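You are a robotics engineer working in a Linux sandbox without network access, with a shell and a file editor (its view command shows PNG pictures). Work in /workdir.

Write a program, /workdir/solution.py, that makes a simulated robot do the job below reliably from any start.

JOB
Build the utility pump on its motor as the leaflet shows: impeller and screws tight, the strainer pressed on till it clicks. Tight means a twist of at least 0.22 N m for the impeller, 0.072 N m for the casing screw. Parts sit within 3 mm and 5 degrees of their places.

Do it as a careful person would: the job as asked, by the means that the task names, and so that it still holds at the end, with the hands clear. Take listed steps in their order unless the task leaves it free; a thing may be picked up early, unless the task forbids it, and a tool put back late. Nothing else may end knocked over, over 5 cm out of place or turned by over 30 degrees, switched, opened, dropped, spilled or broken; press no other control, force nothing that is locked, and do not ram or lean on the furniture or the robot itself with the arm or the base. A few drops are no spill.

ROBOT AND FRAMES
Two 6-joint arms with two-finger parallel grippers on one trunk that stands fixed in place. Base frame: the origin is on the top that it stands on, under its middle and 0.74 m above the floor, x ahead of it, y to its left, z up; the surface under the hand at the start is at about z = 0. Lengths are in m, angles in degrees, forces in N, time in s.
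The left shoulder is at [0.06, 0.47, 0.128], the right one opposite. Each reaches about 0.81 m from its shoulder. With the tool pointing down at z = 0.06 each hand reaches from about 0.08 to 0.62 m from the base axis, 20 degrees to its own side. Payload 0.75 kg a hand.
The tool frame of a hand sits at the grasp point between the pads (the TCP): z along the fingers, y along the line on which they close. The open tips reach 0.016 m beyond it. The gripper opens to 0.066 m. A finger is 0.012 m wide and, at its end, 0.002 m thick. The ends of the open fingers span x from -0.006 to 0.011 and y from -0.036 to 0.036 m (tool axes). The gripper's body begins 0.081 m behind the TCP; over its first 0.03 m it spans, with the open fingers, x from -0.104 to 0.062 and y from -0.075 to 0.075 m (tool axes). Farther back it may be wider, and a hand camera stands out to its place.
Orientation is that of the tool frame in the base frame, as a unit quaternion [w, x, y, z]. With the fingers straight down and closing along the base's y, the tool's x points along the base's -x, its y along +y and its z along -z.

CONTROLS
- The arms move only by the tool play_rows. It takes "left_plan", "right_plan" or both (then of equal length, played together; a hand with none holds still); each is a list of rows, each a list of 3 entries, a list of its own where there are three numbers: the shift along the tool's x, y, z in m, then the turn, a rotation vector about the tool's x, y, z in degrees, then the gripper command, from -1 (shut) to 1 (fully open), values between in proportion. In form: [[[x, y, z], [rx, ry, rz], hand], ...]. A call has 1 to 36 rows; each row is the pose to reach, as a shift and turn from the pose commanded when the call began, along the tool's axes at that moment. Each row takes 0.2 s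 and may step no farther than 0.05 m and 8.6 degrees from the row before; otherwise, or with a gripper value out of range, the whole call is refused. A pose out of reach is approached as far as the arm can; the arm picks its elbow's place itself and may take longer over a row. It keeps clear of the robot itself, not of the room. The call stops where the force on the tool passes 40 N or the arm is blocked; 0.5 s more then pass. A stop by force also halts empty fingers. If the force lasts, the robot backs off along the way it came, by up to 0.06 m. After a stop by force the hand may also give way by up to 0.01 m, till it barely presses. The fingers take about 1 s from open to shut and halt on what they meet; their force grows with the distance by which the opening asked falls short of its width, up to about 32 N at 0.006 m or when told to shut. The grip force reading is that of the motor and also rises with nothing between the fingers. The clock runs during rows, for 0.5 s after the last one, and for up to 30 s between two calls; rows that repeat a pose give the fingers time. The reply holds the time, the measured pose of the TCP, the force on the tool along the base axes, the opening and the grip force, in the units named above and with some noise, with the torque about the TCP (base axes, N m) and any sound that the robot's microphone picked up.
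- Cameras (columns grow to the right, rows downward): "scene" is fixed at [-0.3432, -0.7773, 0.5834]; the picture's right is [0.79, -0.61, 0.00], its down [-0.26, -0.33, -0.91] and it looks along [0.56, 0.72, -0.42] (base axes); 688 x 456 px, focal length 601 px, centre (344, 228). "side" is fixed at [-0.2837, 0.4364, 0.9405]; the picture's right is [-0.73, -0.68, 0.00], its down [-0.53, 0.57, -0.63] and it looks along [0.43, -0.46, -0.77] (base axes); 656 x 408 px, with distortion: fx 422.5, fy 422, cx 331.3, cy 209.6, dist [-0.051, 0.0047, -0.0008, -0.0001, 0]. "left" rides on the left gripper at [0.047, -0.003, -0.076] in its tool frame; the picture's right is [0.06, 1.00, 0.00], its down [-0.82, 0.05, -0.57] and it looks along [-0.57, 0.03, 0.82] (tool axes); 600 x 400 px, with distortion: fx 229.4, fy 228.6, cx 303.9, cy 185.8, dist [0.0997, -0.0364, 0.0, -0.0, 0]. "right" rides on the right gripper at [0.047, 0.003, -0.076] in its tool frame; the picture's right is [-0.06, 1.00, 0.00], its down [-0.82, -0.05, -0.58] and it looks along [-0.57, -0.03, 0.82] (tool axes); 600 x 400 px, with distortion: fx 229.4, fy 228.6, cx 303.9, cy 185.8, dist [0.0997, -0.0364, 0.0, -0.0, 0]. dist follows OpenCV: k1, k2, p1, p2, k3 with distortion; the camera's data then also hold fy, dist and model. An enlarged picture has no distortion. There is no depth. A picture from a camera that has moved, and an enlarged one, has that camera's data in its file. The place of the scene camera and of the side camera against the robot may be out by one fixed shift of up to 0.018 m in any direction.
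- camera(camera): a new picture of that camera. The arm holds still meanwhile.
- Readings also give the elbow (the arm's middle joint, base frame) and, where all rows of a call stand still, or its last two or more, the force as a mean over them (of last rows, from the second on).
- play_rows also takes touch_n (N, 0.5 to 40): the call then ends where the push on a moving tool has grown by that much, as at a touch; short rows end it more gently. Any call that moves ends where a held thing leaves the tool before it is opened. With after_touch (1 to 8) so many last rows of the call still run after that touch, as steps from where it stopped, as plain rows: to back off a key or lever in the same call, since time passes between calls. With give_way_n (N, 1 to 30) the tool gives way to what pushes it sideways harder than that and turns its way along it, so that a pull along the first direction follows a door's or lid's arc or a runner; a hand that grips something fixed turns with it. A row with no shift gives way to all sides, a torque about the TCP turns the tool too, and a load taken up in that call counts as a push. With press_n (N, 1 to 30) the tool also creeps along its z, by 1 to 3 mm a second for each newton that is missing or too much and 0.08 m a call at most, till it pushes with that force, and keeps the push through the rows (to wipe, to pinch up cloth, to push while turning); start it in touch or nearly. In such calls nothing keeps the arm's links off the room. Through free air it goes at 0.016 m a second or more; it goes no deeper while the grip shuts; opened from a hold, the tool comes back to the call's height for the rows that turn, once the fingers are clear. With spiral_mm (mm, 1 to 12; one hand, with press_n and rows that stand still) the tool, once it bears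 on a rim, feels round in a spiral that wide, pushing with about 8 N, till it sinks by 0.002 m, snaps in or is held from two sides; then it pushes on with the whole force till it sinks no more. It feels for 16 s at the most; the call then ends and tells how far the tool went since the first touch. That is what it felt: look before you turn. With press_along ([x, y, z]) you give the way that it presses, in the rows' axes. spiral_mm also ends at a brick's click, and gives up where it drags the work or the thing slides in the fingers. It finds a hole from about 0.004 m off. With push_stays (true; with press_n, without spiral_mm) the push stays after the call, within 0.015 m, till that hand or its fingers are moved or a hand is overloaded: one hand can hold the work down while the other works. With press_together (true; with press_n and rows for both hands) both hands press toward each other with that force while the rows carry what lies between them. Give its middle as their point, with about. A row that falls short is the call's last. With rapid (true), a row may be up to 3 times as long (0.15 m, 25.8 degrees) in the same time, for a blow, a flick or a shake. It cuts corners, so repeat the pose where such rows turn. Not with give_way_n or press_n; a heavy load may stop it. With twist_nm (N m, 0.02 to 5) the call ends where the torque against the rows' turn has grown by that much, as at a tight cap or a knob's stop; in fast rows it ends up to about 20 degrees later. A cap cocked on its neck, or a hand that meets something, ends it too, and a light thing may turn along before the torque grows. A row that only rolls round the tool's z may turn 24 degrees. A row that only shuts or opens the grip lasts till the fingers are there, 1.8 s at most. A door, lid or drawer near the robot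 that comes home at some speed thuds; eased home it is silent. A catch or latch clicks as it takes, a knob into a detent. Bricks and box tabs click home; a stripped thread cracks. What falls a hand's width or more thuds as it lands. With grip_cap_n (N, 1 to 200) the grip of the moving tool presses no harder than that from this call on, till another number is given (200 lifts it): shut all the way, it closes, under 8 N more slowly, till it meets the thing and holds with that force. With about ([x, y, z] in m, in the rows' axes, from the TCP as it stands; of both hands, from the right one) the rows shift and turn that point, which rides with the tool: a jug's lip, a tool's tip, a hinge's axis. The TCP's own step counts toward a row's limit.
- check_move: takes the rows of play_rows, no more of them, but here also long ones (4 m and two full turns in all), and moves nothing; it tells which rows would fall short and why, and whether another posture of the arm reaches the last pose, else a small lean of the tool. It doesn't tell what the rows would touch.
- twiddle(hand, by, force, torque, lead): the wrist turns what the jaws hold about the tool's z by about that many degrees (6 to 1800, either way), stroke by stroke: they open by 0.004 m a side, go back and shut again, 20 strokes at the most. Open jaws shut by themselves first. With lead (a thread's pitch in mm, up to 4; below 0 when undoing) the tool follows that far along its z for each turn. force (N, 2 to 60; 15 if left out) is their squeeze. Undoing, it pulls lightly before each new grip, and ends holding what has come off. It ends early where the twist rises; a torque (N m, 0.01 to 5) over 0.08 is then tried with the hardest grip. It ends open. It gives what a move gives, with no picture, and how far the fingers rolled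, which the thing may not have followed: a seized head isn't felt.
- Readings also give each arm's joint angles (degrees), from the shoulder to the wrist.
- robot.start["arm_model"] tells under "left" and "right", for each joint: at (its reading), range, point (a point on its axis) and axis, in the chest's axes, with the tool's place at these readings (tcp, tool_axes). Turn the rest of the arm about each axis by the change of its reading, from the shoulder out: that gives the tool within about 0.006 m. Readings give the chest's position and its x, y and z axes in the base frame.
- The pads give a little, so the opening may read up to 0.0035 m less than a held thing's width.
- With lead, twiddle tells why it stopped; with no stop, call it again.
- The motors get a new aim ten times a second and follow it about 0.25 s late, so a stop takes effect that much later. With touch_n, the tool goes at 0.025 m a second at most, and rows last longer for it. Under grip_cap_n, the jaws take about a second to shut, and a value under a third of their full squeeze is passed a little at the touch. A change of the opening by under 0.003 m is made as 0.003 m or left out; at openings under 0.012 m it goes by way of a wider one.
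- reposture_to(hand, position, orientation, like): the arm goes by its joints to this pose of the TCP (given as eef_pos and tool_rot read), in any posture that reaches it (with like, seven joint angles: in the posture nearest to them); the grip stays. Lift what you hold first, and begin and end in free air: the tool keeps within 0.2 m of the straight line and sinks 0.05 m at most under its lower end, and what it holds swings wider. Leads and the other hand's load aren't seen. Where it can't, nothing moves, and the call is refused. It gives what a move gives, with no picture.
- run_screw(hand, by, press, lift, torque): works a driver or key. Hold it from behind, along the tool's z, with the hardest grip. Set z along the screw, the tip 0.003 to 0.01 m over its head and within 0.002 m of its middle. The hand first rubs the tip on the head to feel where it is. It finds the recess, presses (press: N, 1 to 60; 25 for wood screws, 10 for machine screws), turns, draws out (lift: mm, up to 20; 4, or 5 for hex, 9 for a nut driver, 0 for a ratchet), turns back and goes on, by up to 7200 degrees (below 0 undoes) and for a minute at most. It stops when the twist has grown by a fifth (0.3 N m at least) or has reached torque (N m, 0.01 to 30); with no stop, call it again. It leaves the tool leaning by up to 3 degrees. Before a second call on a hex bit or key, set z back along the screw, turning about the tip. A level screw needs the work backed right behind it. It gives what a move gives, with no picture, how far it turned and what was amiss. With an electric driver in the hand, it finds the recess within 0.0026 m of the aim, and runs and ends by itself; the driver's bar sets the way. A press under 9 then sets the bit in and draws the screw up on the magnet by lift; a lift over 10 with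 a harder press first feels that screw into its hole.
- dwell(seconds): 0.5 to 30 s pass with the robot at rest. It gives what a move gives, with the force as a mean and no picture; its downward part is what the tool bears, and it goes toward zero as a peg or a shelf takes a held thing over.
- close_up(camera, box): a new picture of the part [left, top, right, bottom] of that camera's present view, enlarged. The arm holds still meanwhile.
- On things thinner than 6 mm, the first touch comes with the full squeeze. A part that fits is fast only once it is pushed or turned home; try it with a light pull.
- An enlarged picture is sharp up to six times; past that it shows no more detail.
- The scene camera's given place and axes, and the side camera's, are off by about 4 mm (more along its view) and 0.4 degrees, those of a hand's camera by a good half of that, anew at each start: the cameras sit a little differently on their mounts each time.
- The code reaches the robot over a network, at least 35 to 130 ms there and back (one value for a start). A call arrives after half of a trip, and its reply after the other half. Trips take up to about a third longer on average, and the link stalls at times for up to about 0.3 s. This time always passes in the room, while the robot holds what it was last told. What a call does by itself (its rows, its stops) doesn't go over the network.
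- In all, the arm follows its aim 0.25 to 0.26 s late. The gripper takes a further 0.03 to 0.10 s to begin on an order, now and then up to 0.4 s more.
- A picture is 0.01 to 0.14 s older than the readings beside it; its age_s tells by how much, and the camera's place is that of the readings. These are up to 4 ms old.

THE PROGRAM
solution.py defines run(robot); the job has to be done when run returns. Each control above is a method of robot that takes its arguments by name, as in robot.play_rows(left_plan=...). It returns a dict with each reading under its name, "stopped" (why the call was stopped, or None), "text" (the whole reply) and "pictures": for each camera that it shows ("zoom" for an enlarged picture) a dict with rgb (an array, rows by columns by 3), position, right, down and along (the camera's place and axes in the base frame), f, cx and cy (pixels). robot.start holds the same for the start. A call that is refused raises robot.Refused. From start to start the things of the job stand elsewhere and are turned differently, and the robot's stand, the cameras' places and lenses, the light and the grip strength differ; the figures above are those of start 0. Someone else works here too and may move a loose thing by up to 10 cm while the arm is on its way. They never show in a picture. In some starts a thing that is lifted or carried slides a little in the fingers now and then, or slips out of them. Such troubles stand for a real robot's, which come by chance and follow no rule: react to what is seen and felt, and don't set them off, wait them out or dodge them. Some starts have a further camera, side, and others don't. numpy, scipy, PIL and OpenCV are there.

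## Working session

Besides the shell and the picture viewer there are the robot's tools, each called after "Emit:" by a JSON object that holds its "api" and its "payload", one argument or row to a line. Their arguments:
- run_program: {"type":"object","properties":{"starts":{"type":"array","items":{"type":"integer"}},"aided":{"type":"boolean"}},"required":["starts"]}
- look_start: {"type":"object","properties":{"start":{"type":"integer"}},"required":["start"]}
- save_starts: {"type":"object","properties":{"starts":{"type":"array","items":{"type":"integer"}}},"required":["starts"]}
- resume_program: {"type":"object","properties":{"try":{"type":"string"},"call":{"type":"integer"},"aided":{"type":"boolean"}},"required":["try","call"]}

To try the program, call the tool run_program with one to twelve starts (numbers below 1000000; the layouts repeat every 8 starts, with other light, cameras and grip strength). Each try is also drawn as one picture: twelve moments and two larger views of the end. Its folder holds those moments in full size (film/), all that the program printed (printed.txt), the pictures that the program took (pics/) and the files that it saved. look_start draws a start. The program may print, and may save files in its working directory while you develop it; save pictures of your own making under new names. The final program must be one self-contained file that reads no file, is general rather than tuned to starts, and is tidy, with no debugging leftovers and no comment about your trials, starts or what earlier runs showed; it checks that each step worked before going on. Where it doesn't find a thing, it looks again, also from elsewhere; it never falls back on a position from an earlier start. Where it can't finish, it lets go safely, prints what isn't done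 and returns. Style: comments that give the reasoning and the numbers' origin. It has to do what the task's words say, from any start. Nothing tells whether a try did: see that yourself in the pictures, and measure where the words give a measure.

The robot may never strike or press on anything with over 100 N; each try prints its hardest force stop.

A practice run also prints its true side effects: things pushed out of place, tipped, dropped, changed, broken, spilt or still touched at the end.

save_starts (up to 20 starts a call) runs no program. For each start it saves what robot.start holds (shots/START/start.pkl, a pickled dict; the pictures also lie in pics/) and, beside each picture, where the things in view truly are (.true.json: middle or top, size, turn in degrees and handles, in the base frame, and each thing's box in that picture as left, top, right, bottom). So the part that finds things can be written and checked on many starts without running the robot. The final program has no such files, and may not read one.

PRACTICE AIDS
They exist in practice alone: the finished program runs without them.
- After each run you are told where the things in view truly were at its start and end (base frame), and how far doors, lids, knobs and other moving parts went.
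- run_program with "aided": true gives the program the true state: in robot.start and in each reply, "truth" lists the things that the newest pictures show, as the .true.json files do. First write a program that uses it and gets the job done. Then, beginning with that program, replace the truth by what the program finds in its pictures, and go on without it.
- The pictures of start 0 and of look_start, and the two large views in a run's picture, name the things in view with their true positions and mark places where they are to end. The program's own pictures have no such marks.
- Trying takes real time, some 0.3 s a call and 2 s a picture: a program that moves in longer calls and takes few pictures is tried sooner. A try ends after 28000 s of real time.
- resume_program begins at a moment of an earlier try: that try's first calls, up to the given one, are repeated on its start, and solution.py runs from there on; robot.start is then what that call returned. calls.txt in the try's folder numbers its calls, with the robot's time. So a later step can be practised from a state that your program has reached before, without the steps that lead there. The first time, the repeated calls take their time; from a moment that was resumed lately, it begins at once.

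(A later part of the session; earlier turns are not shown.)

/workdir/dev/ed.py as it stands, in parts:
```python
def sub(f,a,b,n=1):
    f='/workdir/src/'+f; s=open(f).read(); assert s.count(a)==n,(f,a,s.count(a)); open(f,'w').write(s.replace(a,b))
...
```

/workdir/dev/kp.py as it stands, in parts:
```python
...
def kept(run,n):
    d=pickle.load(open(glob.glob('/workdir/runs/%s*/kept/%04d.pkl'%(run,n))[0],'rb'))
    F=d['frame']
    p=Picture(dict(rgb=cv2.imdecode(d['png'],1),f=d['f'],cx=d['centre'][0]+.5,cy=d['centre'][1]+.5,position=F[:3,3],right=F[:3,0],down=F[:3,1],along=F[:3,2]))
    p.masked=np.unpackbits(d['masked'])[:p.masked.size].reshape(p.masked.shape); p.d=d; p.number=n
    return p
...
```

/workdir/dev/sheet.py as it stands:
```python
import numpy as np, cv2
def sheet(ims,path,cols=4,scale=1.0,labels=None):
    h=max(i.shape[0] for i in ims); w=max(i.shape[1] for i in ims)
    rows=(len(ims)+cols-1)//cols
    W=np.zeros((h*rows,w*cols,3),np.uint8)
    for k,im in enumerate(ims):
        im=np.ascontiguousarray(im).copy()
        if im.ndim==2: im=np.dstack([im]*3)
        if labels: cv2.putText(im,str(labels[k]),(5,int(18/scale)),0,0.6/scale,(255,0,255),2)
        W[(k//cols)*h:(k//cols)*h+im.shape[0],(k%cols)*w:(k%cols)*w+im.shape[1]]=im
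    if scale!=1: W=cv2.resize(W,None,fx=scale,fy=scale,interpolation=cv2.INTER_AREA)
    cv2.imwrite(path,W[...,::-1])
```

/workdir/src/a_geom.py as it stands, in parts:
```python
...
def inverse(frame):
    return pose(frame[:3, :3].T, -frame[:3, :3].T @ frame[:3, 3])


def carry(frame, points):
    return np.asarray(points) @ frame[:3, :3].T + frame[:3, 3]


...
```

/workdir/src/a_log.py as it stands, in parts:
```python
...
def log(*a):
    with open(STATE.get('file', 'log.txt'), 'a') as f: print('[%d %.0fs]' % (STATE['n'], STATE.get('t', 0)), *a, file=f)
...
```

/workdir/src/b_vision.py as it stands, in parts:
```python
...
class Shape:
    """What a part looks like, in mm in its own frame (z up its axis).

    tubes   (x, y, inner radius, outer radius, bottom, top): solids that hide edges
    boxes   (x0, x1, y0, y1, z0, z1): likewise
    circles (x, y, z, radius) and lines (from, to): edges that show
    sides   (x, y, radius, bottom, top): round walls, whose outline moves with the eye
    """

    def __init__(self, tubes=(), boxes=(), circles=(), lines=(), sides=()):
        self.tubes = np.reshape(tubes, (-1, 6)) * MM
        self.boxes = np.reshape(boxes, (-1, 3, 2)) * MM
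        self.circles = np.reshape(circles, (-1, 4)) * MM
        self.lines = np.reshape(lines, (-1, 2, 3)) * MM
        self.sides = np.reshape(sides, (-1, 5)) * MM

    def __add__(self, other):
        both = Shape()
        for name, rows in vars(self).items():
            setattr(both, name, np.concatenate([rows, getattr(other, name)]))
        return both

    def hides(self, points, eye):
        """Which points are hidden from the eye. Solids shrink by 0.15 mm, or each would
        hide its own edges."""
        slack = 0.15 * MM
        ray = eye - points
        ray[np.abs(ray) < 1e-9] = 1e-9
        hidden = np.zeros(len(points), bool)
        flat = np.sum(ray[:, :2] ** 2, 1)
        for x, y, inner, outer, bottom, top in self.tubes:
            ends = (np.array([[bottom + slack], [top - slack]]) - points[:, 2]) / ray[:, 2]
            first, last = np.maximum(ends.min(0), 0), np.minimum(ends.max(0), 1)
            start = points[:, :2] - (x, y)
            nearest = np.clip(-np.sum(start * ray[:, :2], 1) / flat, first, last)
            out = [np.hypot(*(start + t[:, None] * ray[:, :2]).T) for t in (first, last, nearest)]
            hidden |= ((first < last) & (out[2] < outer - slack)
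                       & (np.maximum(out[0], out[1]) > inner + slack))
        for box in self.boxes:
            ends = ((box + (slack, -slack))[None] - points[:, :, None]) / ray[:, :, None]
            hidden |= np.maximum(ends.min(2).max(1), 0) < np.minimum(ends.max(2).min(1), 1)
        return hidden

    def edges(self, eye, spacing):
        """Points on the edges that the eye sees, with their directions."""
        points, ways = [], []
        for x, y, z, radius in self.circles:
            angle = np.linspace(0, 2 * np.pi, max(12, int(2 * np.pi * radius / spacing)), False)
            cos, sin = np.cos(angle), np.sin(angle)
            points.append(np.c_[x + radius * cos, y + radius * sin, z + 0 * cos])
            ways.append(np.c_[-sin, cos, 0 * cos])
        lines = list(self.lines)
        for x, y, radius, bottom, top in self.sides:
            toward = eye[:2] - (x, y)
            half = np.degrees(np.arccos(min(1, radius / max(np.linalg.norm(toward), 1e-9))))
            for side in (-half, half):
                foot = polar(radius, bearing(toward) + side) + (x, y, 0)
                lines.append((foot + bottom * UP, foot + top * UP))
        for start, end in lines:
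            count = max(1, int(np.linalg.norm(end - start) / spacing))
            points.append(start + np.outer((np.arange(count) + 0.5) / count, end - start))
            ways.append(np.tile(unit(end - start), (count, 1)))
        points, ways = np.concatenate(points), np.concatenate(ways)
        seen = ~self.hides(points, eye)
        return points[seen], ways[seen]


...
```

```bash
cd /workdir; cat src/c_arm.py; cat src/a_log.py dev/drive.py dev/kp.py dev/st.sh dev/ed.py dev/ss.py dev/mv.py
```

```text
from b_vision import *  # BUILD-DROP


class Trouble(Exception):
    """A step has not worked, in a way that the caller may be able to put right."""


# ---------------------------------------------------------------------------------------
# Kinematics and calibration
# ---------------------------------------------------------------------------------------

LIVE = [0, 1, 3, 4, 5, 6]  # an arm lists seven joints, but the third has no range
OPENING = 66 * MM
# The next three were measured by comparing the joints' aims with their readings.
FRICTION = np.radians([0.3, 1.2, 0.75, 0.3, 0.4, 0.6])  # how far an aim moves before its joint turns back
SAG = np.radians([0, -3.1, 0, 0, 0, 0])  # per metre that the hand is out from the shoulder
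GIVE = np.radians([0.75, 0.185, 0.185, 1.5, 1.5, 1.5])  # per N m
RUN_UP = np.radians([0.9, 1.3, 0.9, 0.7, 1.1, 1.0])  # a little over each joint's friction band
ROLL = np.eye(6)[5]
TIPS = 16 * MM  # how far the finger tips reach beyond the TCP


def hand_pose(position, heading, lean=0.0):
    """Fingers down, leaning forward toward `heading`, which is the way the camera looks."""
    down = np.diag([-1.0, 1.0, -1.0]) @ spin([0, -np.radians(lean), 0])
    return pose(turn_z(heading)[:3, :3] @ down, position)


class Chain:
    """An arm's kinematics, from the robot's own model. Joint angles are in radians."""

    def __init__(self, start, name):
        model = start["arm_model"][name]
        chest = pose(np.array(start["chest axes"]).T, start["chest position"])
        self.rest = np.radians(model["at"])[LIVE]
        self.limits = np.radians(model["range"])[LIVE]
        self.points = carry(chest, np.array(model["point"])[LIVE])
        self.axes = unit(np.array(model["axis"])[LIVE] @ chest[:3, :3].T)
        axes = Rotation.from_matrix(np.array(model["tool_axes"]).T).as_matrix()
        self.tool = chest @ pose(axes, model["tcp"])
        self.shoulder = self.points[1]

    def walk(self, joints):
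        """The tool's pose, and how each joint moves it along and about its own axes."""
        frame, points, axes = np.eye(4), [], []
        for point, axis, angle in zip(self.points, self.axes, joints - self.rest):
            points.append(carry(frame, point))
            axes.append(frame[:3, :3] @ axis)
            turn = spin(axis * angle)
            frame = frame @ pose(turn, point - turn @ point)
        frame = frame @ self.tool
        sweeps = np.cross(axes, frame[:3, 3] - np.array(points))
        return frame, np.vstack([(sweeps @ frame[:3, :3]).T, (axes @ frame[:3, :3]).T])

    def forward(self, joints):
        return self.walk(joints)[0]

    def solve(self, goal, joints=None):
        """Joint angles for a pose, near the given ones or else elbow up; None if too far."""
        if joints is None:
            swung = bearing(goal[:3, 3] - self.shoulder) - bearing(self.tool[:3, 3] - self.shoulder)
            joints = self.rest + np.radians([wrap(swung) * self.axes[0, 2], 0, 0, 0, 0, 0])
            frame, moves = self.walk(joints)
            joints[5] += np.radians(bearing(goal[:3, 0] @ frame[:3, :3])) * moves[5, 5]
            joints[5] = wrap(joints[5], 2 * np.pi)
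        for _ in range(20):
            frame, moves = self.walk(joints)
            miss = gap(frame, goal)
            if np.abs(miss).max() < 1e-6:
                return joints
            step = np.linalg.solve(moves.T @ moves + 1e-6 * np.eye(6), moves.T @ miss)
            joints = joints + step * min(1, 0.4 / np.abs(step).max())
        return None

    def room(self, joints):
        """Degrees left to the nearest joint limit. The elbow is straight at 11 degrees.
        Near there its friction reads as a force that stops the arm, so 28 counts as its limit."""
        if joints is None:
            return -180.0
        left = np.degrees(np.r_[joints - self.limits[:, 0], self.limits[:, 1] - joints])
        return float(min(left.min(), np.degrees(joints[2]) - 28))


class Calibration:
    """A Kalman filter for what the readings leave out.

    Each arm has 18 errors: its base (6), its joints' zeros (6) and its camera's mount (6).
    The last four values are the motor's place and turn. The motor is fixed and upright, so
    every picture of it is a measurement, and both arms come to share one frame.
    """

    def __init__(self):
        # The spreads are those that the robot's description gives for these errors.
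        arm = np.r_[[4 * MM] * 3, np.radians([0.5] * 3), np.radians([1, 1.5, 1.5, 3, 3, 4]),
                    2 * MM, 2 * MM, 4 * MM, np.radians([0.3] * 3)]
        self.values = np.zeros(40)
        self.doubt = np.diag(np.r_[arm, arm, 1.0, 1.0, 1e-6, 1.0] ** 2)

    def motor(self, values=None):
        x, y, z, turn = (self.values if values is None else values)[36:]
        return pose(spin(UP * turn), (x, y, z))

    def place_motor(self, place):
        self.values[36:] = *place[:3, 3], np.radians(bearing(place[:3, 0]))
        self.doubt[36:], self.doubt[:, 36:] = 0, 0
        self.doubt[36:, 36:] = np.diag([0.02, 0.02, 1e-6, 0.1]) ** 2

    def loosen(self, first, degrees):
        """Lets an arm's joint zeros drift, as they do with posture and load."""
        joints = np.arange(first + 6, first + 12)
        self.doubt[joints, joints] += np.radians(degrees) ** 2

    def update(self, predict, seen, first, floor):
        """Takes in a fit that `predict(values)` should have foreseen, unless it is so far
        off that it must be a false one. `floor` is the error that no fit gets below."""
        noise = np.linalg.inv(seen.weight) + np.diag(floor ** 2)
        values = self.values
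        for _ in range(3):
            foreseen = predict(values)
            slopes = np.zeros((6, 40))
            for index in (*range(first, first + 18), 36, 37, 39):
                slopes[:, index] = gap(foreseen, predict(values + 1e-5 * np.eye(40)[index])) / 1e-5
            surprise = gap(foreseen, seen.place) + slopes @ (values - self.values)
            scatter = np.linalg.inv(slopes @ self.doubt @ slopes.T + noise)
            gain = self.doubt @ slopes.T @ scatter
            values = self.values + gain @ surprise
        log("calibration", first, "surprise %.1f" % (surprise @ scatter @ surprise), surprise[:3] / MM, np.degrees(surprise[3:]))  # BUILD-DROP
        if surprise @ scatter @ surprise > 60:
            return False
        self.values, self.doubt = values, self.doubt - gain @ slopes @ self.doubt
        return True


# ---------------------------------------------------------------------------------------
# An arm with its hand and camera
# ---------------------------------------------------------------------------------------

def finger_shape(opening):
    """The edges of both fingers near their tips, as triangulated from the hand cameras."""
    edges = np.array([[(8.8, 0, 16), (-0.8, -0.15, 15.7)],
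                      [(-1.6, 0, 14.7), (-19.6, 5.0, -33.6)],
                      [(8.7, 1.9, 15), (13.5, 14.05, -10.6)]]) + (0, opening / MM / 2, 0)
    return Shape(lines=np.r_[edges, edges * (1, -1, 1)])


# What a finger hides from its own camera (mm, y from the pad), drawn a little too large.
FINGER_COVER = np.array([(9, 0, 16), (-1, 0, 16), (-27, 7, -55), (-60, 20, -90), (-60, 200, -90),
                         (15.5, 200, -20), (15.5, 18.5, -20), (9, 2, 16)])


class Arm:
    """Poses given to an arm are true ones; it turns them into what its readings would be."""

    def __init__(self, robot, name, calibration):
        self.robot, self.name, self.calibration = robot, name, calibration
        self.side, self.first = (1, 0) if name == "left" else (-1, 18)  # its first value in the calibration
        self.chain = Chain(robot.start, name)
        self.lens = robot.start["pictures"][name]
        self.given_mount = inverse(self.chain.tool) @ Picture(self.lens).frame
        self.grip, self.clicked = 1.0, False
        self.load = None
        self.note(robot.start)
        # The robot doesn't tell where it aims, so that is kept here, in joint angles.
        # It is only a guess (`adrift`) at the start and after a stop.
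        self.aim, self.adrift = self.joints.copy(), True
        self.trim = np.zeros(6)  # what landings have shown to be missing from lead()
        self.clockwise = ROLL * np.sign(self.chain.walk(self.joints)[1][5, 5])  # the arms are mirrored

    # ----- where it is

    def note(self, reply):
        self.reply, self.pictured = reply, None
        w, x, y, z = reply[self.name + "_tool_rot"]
        read = pose(Rotation.from_quat([x, y, z, w]).as_matrix(), reply[self.name + "_eef_pos"])
        listed = np.radians(reply[self.name + "_joint angles"])[LIVE]
        solved = self.chain.solve(read, listed)  # finer than the listed 0.1 degrees
        self.joints = listed if solved is None else solved
        self.opening = reply[self.name + "_grip_width"]
        self.force = np.array(reply.get(self.name + "_mean force", reply[self.name + "_ft_force"]))
        self.twist = float(-np.array(reply[self.name + "_torque"]) @ read[:3, 2])  # against a clockwise turn
        self.torque = np.array(reply[self.name + "_torque"])  # BUILD-DROP

    def errors(self, values=None):
        own = (self.calibration.values if values is None else values)[self.first:self.first + 18]
        base = nudge(shift(*self.chain.shoulder), own[:6]) @ shift(*-self.chain.shoulder)
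        return base, own[6:12], nudge(self.given_mount, own[12:])

    def tool_at(self, joints, values=None):
        base, zeros, _ = self.errors(values)
        return base @ self.chain.forward(joints + zeros)

    def camera_at(self, joints, values=None):
        return self.tool_at(joints, values) @ self.errors(values)[2]

    @property
    def tool(self):
        return self.tool_at(self.joints)

    @property
    def mount(self):
        return self.errors()[2]

    def joints_for(self, goal, near=None):
        base, zeros, _ = self.errors()
        solved = self.chain.solve(inverse(base) @ goal, None if near is None else near + zeros)
        return None if solved is None else solved - zeros

    def room(self, goal):
        return self.chain.room(self.joints_for(goal))

    def inward(self, place):
        return unit((self.chain.shoulder - place[:3, 3]) * (1, 1, 0))

    def outward(self, point):
        """The heading from the shoulder to a point, at which the wrist isn't rolled."""
        return bearing(point - self.chain.shoulder)

    def within_reach(self, goal):
        """A waypoint, drawn in toward the shoulder as far as the arm needs."""
        for drawn in np.arange(0, 0.2, 0.01):
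            nearer = shift(*self.inward(goal) * drawn) @ goal
            if self.room(nearer) > 3:
                return nearer
        return goal

    # ----- what to aim at

    def shifting(self, joints, step):
        """The joints' change that shifts the tool by a step, to first order."""
        frame, moves = self.chain.walk(joints + self.errors()[1])
        return np.linalg.solve(moves, np.r_[step @ frame[:3, :3], 0, 0, 0])

    def run_up(self, joints):
        """The last of each joint's way in a landing: 12 mm down, and enough to take up its friction."""
        sinking = self.shifting(joints, -12 * MM * UP)
        return np.where(sinking < np.radians(-0.1), -1, 1) * np.maximum(np.abs(sinking), RUN_UP)

    def lead(self, joints, moving=None):
        """How far the aim has to be ahead of the joints, against their sag and, if they are
        `moving` by a step (as in a landing, if none is given), their friction."""
        moving = self.run_up(joints) if moving is None else moving
        out = np.linalg.norm((self.chain.forward(joints)[:3, 3] - self.chain.shoulder)[:2])
        return self.trim + SAG * out + FRICTION / 2 * np.clip(moving / np.radians(0.25), -1, 1)

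    def strain(self, joints, force, point):
        """How much farther it has to be ahead for a point of the hand to exert a force."""
        frame, moves = self.chain.walk(joints + self.errors()[1])
        own = force @ frame[:3, :3]
        return GIVE * (moves.T @ np.r_[own, np.cross(point, own)])

    # ----- moving

    def rows(self, aims, grip):
        start = self.chain.forward(self.aim)
        rows, last = [], np.zeros(3)
        for aim in aims:
            step = gap(start, self.chain.forward(aim))
            turn = np.degrees(step[3:])
            if np.linalg.norm(turn - last) > 180:  # past half a turn, a rotation vector flips over
                turn = turn - 360 * unit(turn)
            rows.append([step[:3].tolist(), turn.tolist(), grip])
            last = turn
        return rows

    def play(self, aims, opening=None, **options):
        """Runs through a list of aims, with more rows put in wherever a step is too long.
        Tells whether it got to the end without a stop."""
        if opening is not None and self.load is None:
            self.grip = float(np.clip(2 * opening / OPENING - 1, -1, 1))
        path, last = [], self.aim
        for aim in aims:
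            step = gap(self.chain.forward(last), self.chain.forward(aim))
            most = 23.5 if np.array_equal(aim[:5], last[:5]) else 7.8  # a pure roll may be faster
            count = int(max(np.linalg.norm(step[:3]) / 0.042, np.degrees(np.linalg.norm(step[3:])) / most)) + 1
            path += [last + (aim - last) * (i + 1) / count for i in range(count)]
            last = aim
        for first in range(0, len(path), 36):
            piece = path[first:first + 36]
            try:
                self.note(self.robot.play_rows(**{self.name + "_plan": self.rows(piece, self.grip)}, **options))
            except self.robot.Refused as refusal:
                raise Trouble(f"a move of the {self.name} arm was refused: {refusal}")
            self.aim = piece[-1]
            self.clicked = self.clicked or any(sound in self.reply["text"] for sound in ("click", "snap"))
            self.adrift = self.adrift or "out of reach" in self.reply["text"]
            keep_move(self, piece)  # BUILD-DROP
            if self.reply["stopped"] or np.abs(self.aim - self.joints).max() > np.radians(8):
                log("STOPPED", np.degrees(self.aim - self.joints), self.force)  # BUILD-DROP
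                # After a stop, or a pose that it could not reach, the robot aims where it is.
                self.aim, self.adrift = self.joints.copy(), True
                return False
        return True

    def must_play(self, aims, opening=None):
        if not self.play(aims, opening):
            raise Trouble(f"the {self.name} arm was stopped on its way")

    def anchor(self):
        """Sets the robot's aim to a known one that holds the hand where it is."""
        self.trim = np.zeros(6)
        aim = self.joints + self.lead(self.joints, 0.0)
        place = self.chain.forward(aim)
        x, y, z, w = Rotation.from_matrix(place[:3, :3]).as_quat()
        try:
            self.note(self.robot.reposture_to(
                hand=self.name, position=place[:3, 3].tolist(), orientation=[w, x, y, z],
< truncated lines 307-328 >
...(end - start)[5]) / 14,
                        np.degrees(np.linalg.norm(gap(self.tool_at(start), goal)[3:])) / 7)) + 1
        for share in np.arange(1, count + 1) / count:
            between = start + (end - start) * share
            here = pose(self.tool_at(between)[:3, :3], origin + (goal[:3, 3] - origin) * share)
            path.append(self.joints_for(here, between))
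            if self.chain.room(path[-1]) < min(-4, self.chain.room(start) - 2):
                return None
        return path

    def follow(self, path, opening=None):
        """Goes through a list of joint angles, to within some millimetres."""
        steps = np.diff([self.joints] + path, axis=0)
        aims = [joints + self.lead(joints, step) for joints, step in zip(path, steps)]
        self.must_play(aims + aims[-1:], opening)

    def land(self, goal, point=(0, 0, 0), within=0.5 * MM):
        """Brings a point of the hand over its place in `goal` despite the joints' friction.

        Friction holds each joint up to 0.6 degrees short of its aim, but alike each time
        if it comes from the same side. So the hand comes in from above, the way it will go
        on, and does so again with the aim moved by what it missed.
        """
        joints = self.joints_for(goal)
        if self.chain.room(joints) < 0:
            raise Trouble(f"the {self.name} arm can't reach {goal[:3, 3].round(2)}")
        run_up = self.run_up(joints)
        # The robot re-solves its joints only for a change of about 1 mm; a roll forces it to.
        roll = ROLL * np.radians(3)
        for attempt in range(6):
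            aim = joints + self.lead(joints)
            self.must_play([aim - run_up * a - roll * b for a, b in
                            ((1, 1), (1, 1), (0.35, 0.75), (0.17, 0.5), (0.06, 0.25), (0, 0))])
            miss = carry(self.tool, point) - carry(goal, point)
            turn = np.degrees(np.linalg.norm(gap(goal, self.tool)[3:]))
            log("  land", miss / MM, "%.2f" % turn, np.degrees(self.trim), self.force)  # BUILD-DROP
            harmless = np.clip(miss[2], -1.5 * MM, 3 * MM)  # the height comes in jumps, and matters less
            if (np.hypot(*miss[:2]) < within * (1 + 0.15 * attempt) and miss[2] == harmless and turn < 0.8) or attempt == 5:
                return
            missing = joints + self.shifting(joints, UP * harmless / 2) - self.joints
            self.trim = self.trim + missing * (1.0 if np.linalg.norm(miss - UP * harmless) > 1.5 * MM else 0.6)
            if np.abs(self.trim).max() > np.radians(3.5):  # more than sag and friction explain
                self.adrift = True
                raise Trouble(f"something holds the {self.name} hand back")

    def sink(self, depth, pace=3 * MM, **options):
        """Moves the aim straight down (or up) from where it is."""
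        count = int(abs(depth) / pace) + 1
        aims = [self.aim]
        for _ in range(count):
            aims.append(aims[-1] + self.shifting(self.joints + aims[-1] - self.aim, -UP * depth / count))
        return self.play(aims[1:], **options)

    def sink_to(self, height, point=(0, 0, 0)):
        """Lowers a point of the hand to a height, step by step, and tells how far it stays
        short. The arm gives 1 mm per newton, so a hand that lags by 4 mm has met something."""
        expected = carry(self.tool, point)[2]
        for _ in range(12):
            left = carry(self.tool, point)[2] - height
            if left < 0.7 * MM or left + height - expected > 4 * MM:
                break
            step = left if left < 3 * MM else min(left - 1.5 * MM, 11 * MM)
            expected -= step
            if not self.sink(step, 4 * MM):
                break
        return carry(self.tool, point)[2] - height

    def rise(self, height, pace=12 * MM):
        """Goes straight up, as far as it can. The first row takes off any strain and takes
        up the joints' friction; left to itself, the hand would swerve by some 5 mm."""
        path = [self.joints]
        count = int(height / pace) + 1
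        for _ in range(count):
            step = self.shifting(path[-1], UP * height / count)
            if self.chain.room(path[-1] + step) < min(0, self.chain.room(path[-1])):
                # At the end of its reach the hand can only rise by coming in as well.
                step = self.shifting(path[-1], (UP + self.inward(self.tool)) * height / count)
            path.append(path[-1] + step)
        return self.play([joints + self.lead(joints, self.shifting(joints, 10 * MM * UP)) for joints in path])

    def glide(self, aim, rows, **options):
        """Changes the aim evenly over some rows, and gives the joints time to follow."""
        return self.play([self.aim + (aim - self.aim) * min(1, (i + 1) / rows) for i in range(rows + 1)], **options)

    def come_down(self, goal, point, height):
        """Lands a point of the hand at a height over its place in `goal`, and sinks from
        there. Tells how far it stays short."""
        self.land(shift(z=height) @ goal, point, 0.8 * MM)
        return self.sink_to(carry(goal, point)[2], point)

    def settle(self, goal, point, height):
        """Comes down anew if a stroke has drawn the hand off its place. A small correction
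        would not do: the joints stick, and then jump."""
        if np.abs(carry(self.tool, point) - carry(goal, point)).max() > 2 * MM:
            self.rise(height)
            self.come_down(goal, point, height)

    @property
    def rolled(self):
        """How far the wrist is turned clockwise, as seen from above."""
        return float(np.degrees(self.aim @ self.clockwise))

    def roll_to(self, degrees, pace=23.0, opening=None, **options):
        """Rolls the wrist, by `pace` degrees a row, after the fingers have moved."""
        turn = self.clockwise * np.radians(degrees - self.rolled)
        count = int(abs(degrees - self.rolled) / pace) + 1
        shares = np.arange(1 if opening is None else 0, count + 1) / count
        return self.play([self.aim + turn * share for share in shares], opening, **options)

    def open_to(self, opening):
        self.play([self.aim] * 2, opening)

    def shut(self, force=200):
        self.play([self.aim] * 2, 0.0, grip_cap_n=force)

    def hold_still(self):
        """After a fast move the arm swings for another 0.3 s."""
        self.play([self.aim])

    # ----- looking

    def view(self, target, distance, heading, lean):
        """The hand's pose from which the camera sees a point past the finger tips: these
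        are 8 degrees from the camera's axis, and the point is put at 17."""
        result = hand_pose((0, 0, 0), heading, lean)
        sight = result[:3, :3] @ self.mount[:3, :3] @ spin([np.radians(17), 0, 0])[:, 2]
        result[:3, 3] = target - sight * distance - result[:3, :3] @ self.mount[:3, 3]
        return result

    def snap(self, *spots):
        """An enlarged picture that takes in some spots, as (point, size), or else the whole view."""
        whole = np.array(np.shape(self.lens["rgb"])[1::-1])
        corners = [] if spots else [(0, 0), whole]
        for point, size in spots:
            here = carry(inverse(self.camera_at(self.joints)), point)
            flat, reach = here[:2] / max(here[2], 0.02), size / 2 / max(here[2], 0.02)
            k1, k2 = self.lens.get("dist", (0, 0))[:2]
            bent = flat * (1 + k1 * min(flat @ flat, 2) + k2 * min(flat @ flat, 2) ** 2)
            corners += [(self.lens["cx"], self.lens["cy"]) + self.lens["f"] * (bent + more) for more in (-reach, reach)]
        half = whole / 2 * np.clip(np.max(np.ptp(corners, axis=0) / whole), 1 / 6, 1)  # sharp up to six times
        middle = np.clip((np.min(corners, 0) + np.max(corners, 0)) / 2, half, whole - half)
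        box = np.rint(np.r_[middle - half, middle + half]).astype(int).tolist()
        picture = Picture(self.robot.close_up(camera=self.name, box=box)["pictures"]["zoom"])
        given = picture.frame @ inverse(self.given_mount)
        if self.pictured is not None:  # a joint may have slipped on since the last picture
            self.joints = self.joints + np.linalg.solve(self.chain.walk(self.joints)[1], gap(self.pictured, given))
        self.pictured, picture.frame = given, self.camera_at(self.joints)
        picture.joints = self.joints  # BUILD-DROP
        self.mask_fingers(picture)
        keep_picture(self, picture)  # BUILD-DROP
        return picture

    def mask_fingers(self, picture):
        picture.masked[:] = 0
        for side in (1, -1):
            corners = (FINGER_COVER * MM + (0, self.opening / 2, 0)) * (1, side, 1)
            pixels = picture.pixel(carry(inverse(self.mount), corners))
            cv2.fillPoly(picture.masked, [np.rint(pixels).astype(np.int32)], 1)
        margin = 2 * int(2 + picture.f / 200) + 1
        picture.masked = cv2.dilate(picture.masked, np.ones((margin, margin), np.uint8))
import os, sys, time, pickle, numpy as np, cv2
np.set_printoptions(precision=2, suppress=True, linewidth=220)
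STATE = dict(n=0, robot=None, t0=time.time(), pics=0)
def log(*a):
    with open(STATE.get('file', 'log.txt'), 'a') as f: print('[%d %.0fs]' % (STATE['n'], STATE.get('t', 0)), *a, file=f)
def remarks(r):
    return [l for l in r['text'].split('\n') if l and not l.startswith(('left_', 'right_', 'chest', 't:', 'stops so far', 'left joints', 'right joints'))]
class Spy:
    """counts calls"""
    def __init__(s, robot):
        s.r = robot; s.start = robot.start; s.Refused = robot.Refused; s.truth = robot.start.get('truth'); STATE['robot'] = s
    def __getattr__(s, k):
        f = getattr(s.r, k)
        def g(**kw):
            r = f(**kw); STATE['n'] += 1
            if 't' in r: STATE['t'] = r['t']
            if r.get('truth'): s.truth = r['truth']
            if k not in ('close_up', 'camera') and remarks(r) and remarks(r) != ['every row is in reach']: log(k, remarks(r))
            return r
        return g
def keep_picture(arm, picture):
    picture.number = STATE['n']
    os.makedirs('kept', exist_ok=True)
    pickle.dump(dict(hand=arm.name, joints=picture.joints, frame=picture.frame, mount=arm.mount, opening=arm.opening, f=picture.f, centre=picture.centre,
                     values=arm.calibration.values.copy(), png=cv2.imencode('.png', picture.rgb)[1], masked=np.packbits(picture.masked)), open('kept/%04d.pkl' % STATE['n'], 'wb'))
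def show(picture, items, tag=''):
    from dbg import draw
    os.makedirs('seen', exist_ok=True)
    im = np.ascontiguousarray(draw(picture, items, flip=True))
    cv2.putText(im, '%s %s' % (getattr(picture, 'number', ''), tag), (5, 18), 0, 0.55, (255, 0, 255), 2)
    STATE['pics'] += 1
    cv2.imwrite('seen/%04d_%03d.jpg' % (getattr(picture, 'number', 0), STATE['pics']), im[..., ::-1], [1, 90])
def keep_move(arm, piece):
    with open('moves.txt', 'a') as f:
        print(STATE['n'], arm.name, len(piece), *('%.3f' % v for v in np.degrees(np.r_[arm.aim, arm.joints])), '%.4f' % arm.opening, *arm.force, *arm.torque, file=f)
def log_screws():
    r = STATE['robot']
    if r and r.truth: log('YAW', [t['yaw'] for t in r.truth if t['name'] == 'casing screw'])
"""dev driver: runs the job's steps with logging and checkpoints"""
import sys; sys.path[:0]=['/workdir/src','/workdir/dev']
import traceback, time
from g_job import *
from sess import *
def tell(robot,names):
    if not robot.truth: return
    for t in robot.truth:
        if any(n in t['name'] for n in names): log('   TRUTH',t['name'],np.array(t['centre'])*1000,t['yaw'],t['tilt'],t['foot_top_z'])
KEY={1:['seat'],2:['shaft seal'],3:['impeller'],4:['casing gasket'],5:['volute'],8:['casing screw'],11:['casing screw'],18:['casing screw','screwdriver','volute'],19:['strainer']}
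def steps(c,first=0,last=99):
    try:
        for i,(name,step) in enumerate(c.steps()):
            if not first<=i<=last: continue
            log('=== STEP',i,name,'cpu %.0f'%time.process_time())
            ok=c.attempt(name,step)
            tell(STATE['robot'],KEY.get(i,[]))
            if not ok: print('FAILED step',i); break
            save(c,'s%d'%i)
        c.withdraw()
    except Exception:
        log(traceback.format_exc()); print('CRASH in step',i,traceback.format_exc()[-300:]); return
    log('=== END',ok,'cpu %.0f'%time.process_time())
import sys; sys.path[:0]=['/workdir/src','/workdir/dev']
import pickle,glob
from g_job import *
import b_vision,e_cell,f_hands,g_job,c_arm,a_log
a_log.STATE['file']='/tmp/kp.log'
for m in (b_vision,): m.show=lambda *a,**k:None
def kept(run,n):
    d=pickle.load(open(glob.glob('/workdir/runs/%s*/kept/%04d.pkl'%(run,n))[0],'rb'))
    F=d['frame']
    p=Picture(dict(rgb=cv2.imdecode(d['png'],1),f=d['f'],cx=d['centre'][0]+.5,cy=d['centre'][1]+.5,position=F[:3,3],right=F[:3,0],down=F[:3,1],along=F[:3,2]))
    p.masked=np.unpackbits(d['masked'])[:p.masked.size].reshape(p.masked.shape); p.d=d; p.number=n
    return p
def motor_of(d):
    x,y,z,t=d['values'][36:]; return pose(spin(UP*t),(x,y,z))
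#!/bin/bash
# summary of a run: dev/st.sh 046
for d in /workdir/runs/$1_*; do echo "## $(basename $d) $(grep -c . $d/log.txt) $(grep -e '=== ' $d/log.txt | tail -1 | cut -c1-70)"; grep -h -e TROUBLE -e STOPPED -e Error $d/log.txt | cut -c1-${2:-170} | head -${3:-8}; done
def sub(f,a,b,n=1):
    f='/workdir/src/'+f; s=open(f).read(); assert s.count(a)==n,(f,a,s.count(a)); open(f,'w').write(s.replace(a,b))
def cut(f,a,b,new):
    "replace from a up to (not including) b"
    f='/workdir/src/'+f; s=open(f).read(); assert s.count(a)==1,(f,a,s.count(a)); i=s.index(a); j=s.index(b,i+1) if b else len(s); open(f,'w').write(s[:i]+new+s[j:])
import sys,glob,cv2; sys.path[:0]=['/workdir/dev']
from sheet import sheet
# ss.py run first last [cols] [scale]
run=glob.glob('/workdir/runs/%s*'%sys.argv[1])[0]; a,b=int(sys.argv[2]),int(sys.argv[3])
fs=[f for f in sorted(glob.glob(run+'/seen/*.jpg')) if a<=int(f.split('/')[-1][:4])<=b]
cols=int(sys.argv[4]) if len(sys.argv)>4 else 3; sc=float(sys.argv[5]) if len(sys.argv)>5 else 1
print(len(fs)); sheet([cv2.imread(f)[...,::-1] for f in fs[:24]],'/workdir/v/a.png',cols,sc)
"""mv.py run tag first last [px py pz]: where a point of the hand was at each call (mm, motor frame offset)"""
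import sys; sys.path[:0]=['/workdir/dev']
from kp import *
import sess
run,tag,a,b=sys.argv[1:5]; pt=np.array([float(x) for x in sys.argv[5:8]] or [3,0,16])*MM
c,n,_=pickle.load(open(glob.glob('/workdir/runs/%s*/ck_%s.pkl'%(run,tag))[0],'rb'))
A={x.name:x for x in c.arms}
for l in open(glob.glob('/workdir/runs/%s*/moves.txt'%run)[0]):
    v=l.split()
    if int(a)<=int(v[0])<=int(b):
        arm=A[v[1]]; q=np.radians([float(x) for x in v[3:15]])
        print(v[0],v[1][0],v[2].rjust(2),'aim',((carry(arm.tool_at(q[:6]),pt)-c.motor[:3,3])/MM).round(1),'at',((carry(arm.tool_at(q[6:]),pt)-c.motor[:3,3])/MM).round(1),'r%.0f e%.0f o%.1f'%(np.degrees(q[11]),np.degrees(q[8]),float(v[15])*1e3),'F',np.array(v[16:19],float).round())
```

```bash
cd /workdir; sed -n 305,330p src/c_arm.py; cat dev/sess.py; awk '/=== STEP 5/,/=== STEP 6/' runs/054_start40/log.txt | grep -v -e '  land' -e check_move | cut -c1-150 | head -60
```

```text
            self.note(self.robot.reposture_to(
                hand=self.name, position=place[:3, 3].tolist(), orientation=[w, x, y, z],
                like=list(self.reply[self.name + "_joint angles"])))
        except self.robot.Refused:
            log("anchor refused")  # BUILD-DROP
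            return  # landings will trim the difference away
        self.aim, self.adrift = (self.joints.copy(), True) if self.reply["stopped"] else (aim, False)

    def would_reach(self, path):
        """Asks the robot whether it would meet itself, or its mast, along a path."""
        picked = path[::-1][::len(path) // 36 + 1][::-1]
        rows = self.rows([joints + self.lead(joints, 0.0) for joints in picked], self.grip)
        try:
            return "fall short" not in self.robot.check_move(**{self.name + "_plan": rows})["text"]
        except self.robot.Refused:
            return False

    def line(self, goal, start):
        """Joint angles along the straight way to a pose, or None if that leaves the reach."""
        end = self.joints_for(goal)
        if self.chain.room(end) < 0:
            return None
        origin, path = self.tool_at(start)[:3, 3], []
        count = int(max(np.linalg.norm(goal[:3, 3] - origin) / 0.036, np.degrees(abs(end - start)[5]) / 14,
                        np.degrees(np.linalg.norm(gap(self.tool_at(start), goal)[3:])) / 7)) + 1
        for share in np.arange(1, count + 1) / count:
import sys; sys.path[:0]=['/workdir/src','/workdir/dev']
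import pickle,os,glob,importlib,copyreg
from a_log import *
import d_parts
def _part(n): return getattr(d_parts,{'MOTOR_TOP':'MOTOR'}.get(n,n))
def _red(p): return _part,([k for k,v in vars(d_parts).items() if v is p][0],)
copyreg.pickle(d_parts.Part,_red)
def save(c,tag,**extra):
    robots=[a.robot for a in c.arms]
    for a in c.arms: a.robot=None
    pickle.dump((c,STATE['n'],extra),open('ck_%s.pkl'%tag,'wb')); log('CHECKPOINT',tag,'call',STATE['n'])
    for a,r in zip(c.arms,robots): a.robot=r
def restore(robot,run,tag):
    c,n,extra=pickle.load(open(glob.glob('/workdir/runs/%s*/ck_%s.pkl'%(run,tag))[0],'rb')); STATE['n']=n
    for a in c.arms: a.robot=robot; a.note(robot.start)
    return c
def truth(robot,name):
    import numpy as np
    return [(np.array(t['centre']),t['yaw'],t['tilt']) for t in robot.truth if t['name']==name]
[354 443s] === STEP 5 fit the casing cpu 43
[358 451s] approach casing right lean 0 turn -4
[359 451s]     locate 0.05 591 [22.31 -8.67 -0.34] [ 0.04 -0.29 -1.28]
[363 453s]     locate 0.70 755 [ 1.07  0.52 -0.16] [ 0.3  -0.25  5.  ]
[363 453s]     locate 0.69 266 [-0.01  0.02  0.03] [ 0.01  0.01 -0.  ]
[363 453s]     locate 0.52 263 [ 0.03 -0.02  0.  ] [-0.    0.    0.05]
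[363 453s]     locate 0.46 266 [ 0.09 -0.03 -0.  ] [ 0.01 -0.   -0.06]
[363 453s]     locate 0.30 268 [-0.08 -0.    0.01] [ 0.   -0.01 -0.03]
[363 453s]     locate 0.26 263 [ 0.02 -0.11  0.  ] [ 0.  -0.  -0.2]
[363 453s]     locate 0.70 755 [ 0.02 -0.01 -0.03] [ 0.01 -0.03  0.01]
[363 453s] identify casing 0.70 755 [ 222.84 -211.35   -0.16] 5
[365 458s] approach casing right lean 0 turn -4
[366 458s]     locate 0.72 441 [-0.5  -0.06 -0.18] [-0.16  0.08 -0.07]
[369 462s]     locate 0.68 403 [-0.06  0.07  0.05] [ 0.18 -0.24  0.08]
[372 466s] shut 37.6 [ 0.76 -0.65  1.55] [ 0.51 -2.01  2.98]
[376 470s]     locate 0.69 305 [ 0.01  0.   -0.35] [ 0.35 -0.27 -0.24]
[376 470s]     locate 0.69 305 [ 0.01  0.01 -0.35] [ 0.36 -0.27 -0.24]
[376 470s] held casing 0.69 [ 2.65 -0.01 52.81] [0.54 0.08] open 37.6
[376 470s] line up [ 1.5   0.39 56.32]
[379 474s]     locate 0.69 304 [-0.    0.03 -0.04] [ 0.04 -0.04 -0.01]
[379 474s] held casing 0.69 [ 2.63  0.01 52.85] [0.6  0.09] open 37.6
[379 474s] line up [ 0.83 -0.96 31.72]
[386 485s]     locate 0.69 304 [ 0.01 -0.01  0.02] [-0.05 -0.03 -0.02]
[386 485s] held casing 0.69 [ 2.63 -0.   52.83] [0.57 0.14] open 37.6
[386 485s] line up [-0.32 -0.01 11.84]
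[387 487s]   push 0 [-0.9   0.1   6.34] [ 4.7 18.1  2.7]
[388 488s]   push 0 [-0.49  0.77  1.62] [ 4.7 18.   3.5]
[389 489s]   push 0 [-0.59  0.67  1.52] [ 5.2 17.2  2.4]
[390 491s]   push 5 [-0.84  0.4   1.09] [ 4.  15.3  4.5]
[391 492s]   push 10 [-0.93 -0.59  0.75] [ -1.7 -11.8  -4.3]
[392 494s]   push 15 [-0.75 -0.31  0.59] [-1.2 -6.5  1.2]
[398 499s]     locate 0.13 1023 [-0.59  0.02 -1.29] [-0.04  0.22 -0.42]
[399 499s]     locate 0.51 705 [ 0.49 -0.35  0.65] [0.13 0.18 0.08]
[399 499s] on motor casing 0.51 [ 0.49 -0.35  0.65] [0.13 0.18 0.08] high 0.8
[399 499s]    TRUTH volute casing [187.  19. 129.] -82.0 0 [0.104, 0.155]
[399 499s] CHECKPOINT s5 call 399
[399 499s] === STEP 6 put the first screw in cpu 49
```

```bash
cd /workdir; for s in 40 41 42 43 44 45 46 47; do echo $s $(grep -h 'TRUTH volute' runs/054_start$s/log.txt | head -1 | cut -d' ' -f3-) $(grep -h 'identify casing' runs/054_start$s/log.txt | tail -1 | cut -d' ' -f5-) ; done; python3 dev/ss.py 054_start40 366 402 3 0.8
```

```text
40 TRUTH volute casing [187. 19. 129.] -82.0 0 [0.104, 0.155] 0.70 755 [ 222.84 -211.35 -0.16] 5
41 TRUTH volute casing [184. 18. 130.] -90.0 1 [0.104, 0.155] 0.69 824 [ 186.56 -205.38 -1.3 ] 6
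42 TRUTH volute casing [134. 68. 129.] -90.0 0 [0.104, 0.154] 0.66 838 [ 164.04 -163.66 -0.19] 17
43 TRUTH volute casing [185. 18. 129.] -90.0 0 [0.104, 0.154] 0.68 819 [ 223.25 -188.83 -0.18] 15
44 TRUTH volute casing [184. 18. 129.] -90.0 0 [0.104, 0.154] 0.66 825 [ 286.71 -198.61 -0.7 ] 9
45 TRUTH volute casing [138. 70. 129.] -35.0 0 [0.104, 0.154] 0.63 564 [ 33.8 256.82 -0.81] -39
46 TRUTH volute casing [185. 18. 129.] -90.0 0 [0.104, 0.155] 0.69 827 [ 217.08 -196.79 -0.81] 19
47 TRUTH volute casing [184. 18. 129.] -91.0 0 [0.104, 0.155] 0.63 812 [ 265.33 -197.23 -1.7 ] 0
9
```

View /workdir/v/a.png

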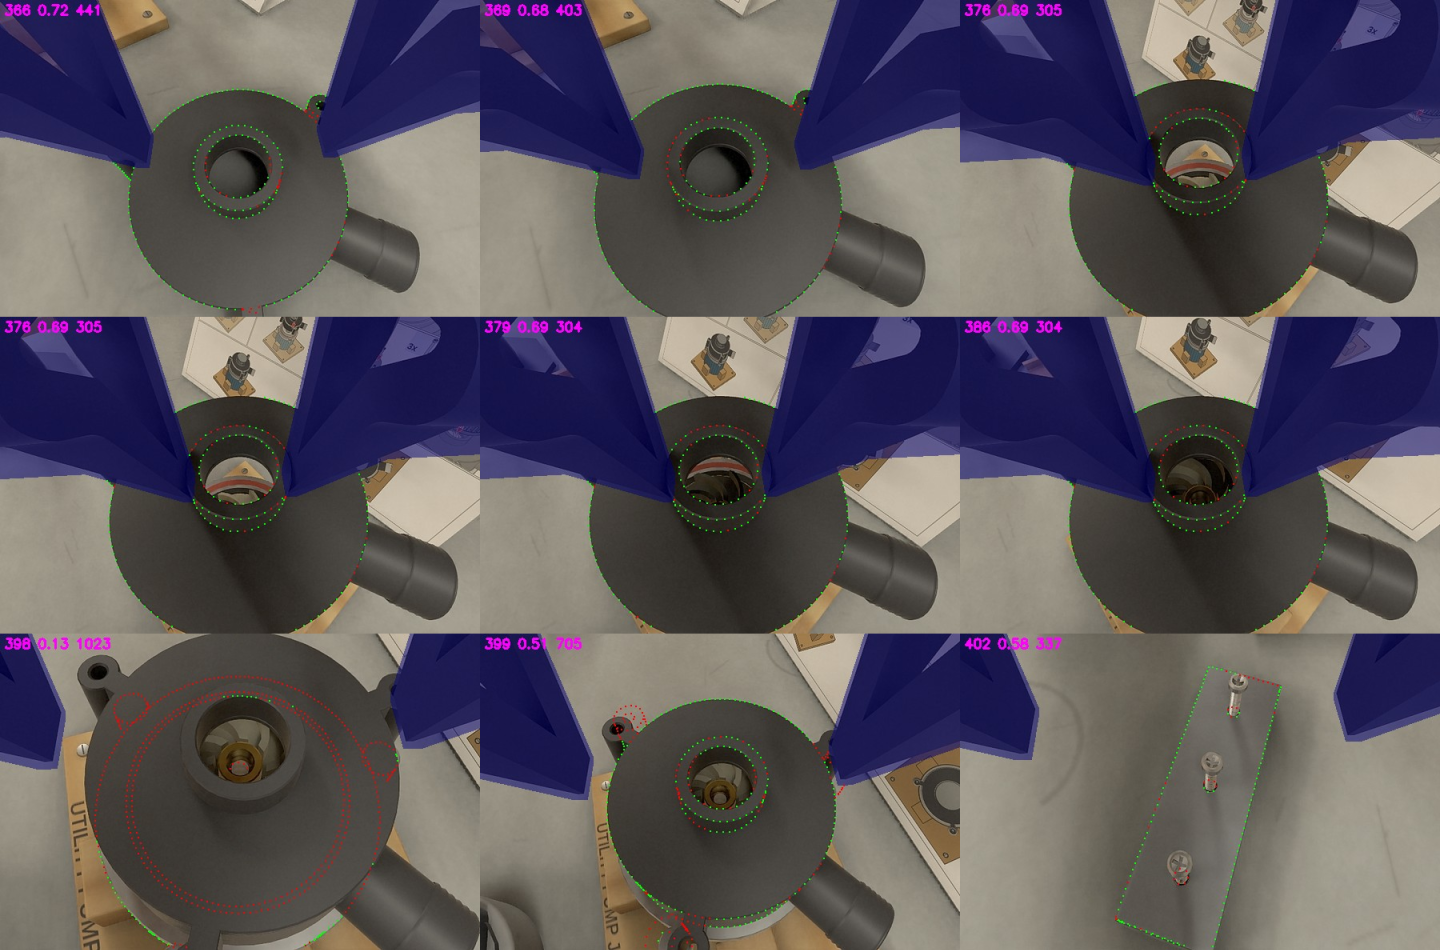

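```bash
cd /workdir; cat dev/geo.py | head -50; cat dev/dbg.py; for s in 41 42 43 44 46 47; do echo $s $(grep -h -e 'identify casing' -e 'held casing' -e 'on motor casing' runs/054_start$s/log.txt | cut -d' ' -f1,3 | tr '\n' ' '); done
```

```text
from dbg import *
from b_vision import *
from scipy.optimize import least_squares
def bundle(make,par,views,free,reaches=(5,4,3,2,1.5),prior=None,spread=(0.02,0.02,0.02,8,8,20)):
    """views: list of [picture, place, screens]; alternately refit poses and parameters (joint GN)."""
    par=dict(par)
    for reach in reaches:
        sh=make(par); blocks=[]
        for v in views:
            pic,place=v[0],v[1]
            eye=inverse(place)[:3,3]; sp=3*np.linalg.norm(place[:3,3])/pic.f
            pts,px,n,num=pic.outline(sh,place,3,v[2] if len(v)>2 else ())
            if len(pts)<8: blocks.append(None); continue
            off,cl=pic.across(px,n,reach,1.0)
            # derivative of each point wrt parameters: same edge number, same angle/fraction
            dP=[]
            for k in free:
                p2=dict(par); p2[k]+=0.01; s2=make(p2)
                d=np.zeros_like(pts); nc=len(sh.circles); nl=len(sh.lines)
                for e in np.unique(num):
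                    m=num==e
                    if e<nc:
                        a,b=sh.circles[e],s2.circles[e]; u=(pts[m]-a[:3])/a[3]; d[m]=b[:3]-a[:3]+u*(b[3]-a[3])
                    elif e<nc+nl:
                        a,b=sh.lines[e-nc],s2.lines[e-nc]; f=((pts[m]-a[0])@(a[1]-a[0])/np.sum((a[1]-a[0])**2))[:,None]; d[m]=(b[0]-a[0])*(1-f)+(b[1]-a[1])*f
                    else:
                        a,b=sh.sides[(e-nc-nl)//2],s2.sides[(e-nc-nl)//2]; u=(pts[m,:2]-a[:2])/a[2]; d[m,:2]=b[:2]-a[:2]+u*(b[2]-a[2])
                dP.append(d/0.01)
            here=carry(place,pts)
            push=np.c_[n,-np.sum(n*here[:,:2],1)/here[:,2]]*(pic.f/here[:,2:])@place[:3,:3]
            A=np.c_[push,np.cross(pts,push)]; B=np.stack([np.sum(push*d,1) for d in dP],1) if free else np.zeros((len(pts),0))
            blocks.append((A,B,off,cl))
        N=6*len(views)+len(free); x=np.zeros(N); F=6*len(views)
        for it in range(4):
            H=np.zeros((N,N)); g=np.zeros(N)
            H[np.arange(F),np.arange(F)]+=np.tile(1/np.r_[spread[:3],np.radians(spread[3:])]**2,len(views)); H[np.arange(F,N),np.arange(F,N)]+=1/1.0**2
            for i,b in enumerate(blocks):
                if b is None: continue
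                A,B,off,cl=b; idx=np.r_[6*i:6*i+6,F:N]; J=np.c_[A,B]; r=off-J@x[idx]
                w=cl*np.maximum(0,1-(r/reach)**2)**2
                H[np.ix_(idx,idx)]+=J.T@(J*w[:,None]); g[idx]+=J.T@(w*off)
            x=np.linalg.solve(H,g)
        for i,v in enumerate(views): v[1]=nudge(v[1],x[6*i:6*i+6])
        for j,k in enumerate(free): par[k]+=x[F+j]
    sd=np.sqrt(np.diag(np.linalg.inv(H))[F:])
    print(' '.join(f'{k}={par[k]:.2f}({s:.2f})' for k,s in zip(free,sd)))
    return par
def dark_mask(pic):
    m=(cv2.blur(pic.rgb,(5,5)).max(2)<48).astype(np.uint8)
    n,lab,st,_=cv2.connectedComponentsWithStats(m)
import sys; sys.path[:0]=['/workdir/src','/workdir/dev']
import numpy as np, cv2, pickle, json, glob, time
from sheet import sheet
np.set_printoptions(precision=2,suppress=True,linewidth=200)
def draw(pic,items,scale=1,gamma=0.7,flip=False):
    im=(255*(pic.rgb/255.)**gamma).astype(np.uint8)
    im[pic.masked>0]=im[pic.masked>0]//2+np.array([0,0,60],np.uint8)
    if scale!=1: im=cv2.resize(im,None,fx=scale,fy=scale,interpolation=cv2.INTER_CUBIC)
    im=np.ascontiguousarray(im)
    for it in items:
        shape,place=it[:2]; screens=it[2] if len(it)>2 else ()
        pts,px,n=[v[::2] for v in pic.outline(shape,place,screens)]
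        if not len(px): continue
        off,cl=pic.across(px,n,2,1.0)
        for p,o,c in zip(px,off,cl):
            col=(0,255,0) if abs(o)<1 and c>0.4 else (255,0,0)
            u,v=np.rint((p+0.5)*scale-0.5).astype(int)
            im[max(v-(scale>1),0):v+1,max(u-(scale>1),0):u+1]=col
            if scale==1: im[v:v+2,u:u+2]=col
    return im[::-1,::-1] if flip else im
def load_pic(path):
    d=json.load(open(path.replace('.png','.json'))); d['rgb']=cv2.imread(path)[...,::-1].copy(); return d
41 [62 identify [356 held [358 held [363 held [366 held [379 on
42 [62 identify [378 held [383 held [386 held [401 on
43 [62 identify [418 held [425 held [427 held [439 on
44 [62 identify [387 identify [402 held [406 held [408 held [420 on
46 [62 identify [334 held [337 held [339 held [351 on
47 [62 identify [378 held [383 held [390 held [394 held [406 on
```

```bash
cd /workdir; cp -r src /tmp/src_ctx9; cat > /tmp/e1.py <<'E'
import sys; sys.path[:0]=['/workdir/dev']
from ed import *
sub('b_vision.py','''    sides   (x, y, radius, bottom, top): round walls, whose outline moves with the eye
    """

    def __init__(self, tubes=(), boxes=(), circles=(), lines=(), sides=()):
''','''    sides   (x, y, radius, bottom, top): round walls, whose outline moves with the eye
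    limbs   (pose, shape): pieces with an axis of their own
    """

    def __init__(self, tubes=(), boxes=(), circles=(), lines=(), sides=(), limbs=()):
        self.limbs = list(limbs)
''')
sub('b_vision.py','''        both = Shape()
        for name, rows in vars(self).items():
            setattr(both, name, np.concatenate([rows, getattr(other, name)]))
''','''        both = Shape(limbs=self.limbs + other.limbs)
        for name in ("tubes", "boxes", "circles", "lines", "sides"):
            setattr(both, name, np.concatenate([getattr(self, name), getattr(other, name)]))
''')
sub('b_vision.py','''            hidden |= np.maximum(ends.min(2).max(1), 0) < np.minimum(ends.max(2).min(1), 1)
''','''            hidden |= np.maximum(ends.min(2).max(1), 0) < np.minimum(ends.max(2).min(1), 1)
        for at, limb in self.limbs:
            hidden |= limb.hides(carry(inverse(at), points), carry(inverse(at), eye))
''')
sub('b_vision.py','''        points, ways = np.concatenate(points), np.concatenate(ways)
''','''        for at, limb in self.limbs:
            own, own_ways = limb.edges(carry(inverse(at), eye), spacing)
            points.append(carry(at, own))
            ways.append(own_ways @ at[:3, :3].T)
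        points, ways = np.concatenate(points), np.concatenate(ways)
''')
E
python3 /tmp/e1.py; cat > /tmp/v1.py <<'E'
import sys; sys.path[:0]=['/workdir/dev']
from kp import *
from sheet import sheet
ims=[]
for r,n in (('054_start41',62),('054_start41',379),('054_start42',401),('054_start44',387),('054_start45',None),('054_start47',378)):
    if n is None:
        import re
        n=int([re.match(r'\[(\d+)',l).group(1) for l in open('/workdir/runs/%s/log.txt'%r) if 'identify casing' in l][-1])
    # the casing's picture is the first kept at or before n
    while True:
        try: p=kept(r,n); break
        except IndexError: n-=1
    ims.append((255*(p.rgb/255.)**.6).astype(np.uint8)[::-1,::-1]); print(r,n)
sheet(ims,'/workdir/v/a.png',3,0.85)
E
python3 /tmp/v1.py; grep -h 'identify casing' runs/054_start4[125]/log.txt
```

```text
054_start41 62
054_start41 379
054_start42 401
054_start44 387
054_start45 75
054_start47 378
[62 59s] identify casing 0.69 824 [ 186.56 -205.38   -1.3 ] 6
[62 62s] identify casing 0.66 838 [ 164.04 -163.66   -0.19] 17
[62 65s] identify casing 0.27 394 [ 0.16 -2.7  -0.79] 67
[63 65s] identify casing 0.09 556 [-176.57   39.97    1.52] 85
[75 74s] identify casing 0.63 564 [ 33.8  256.82  -0.81] -39
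```

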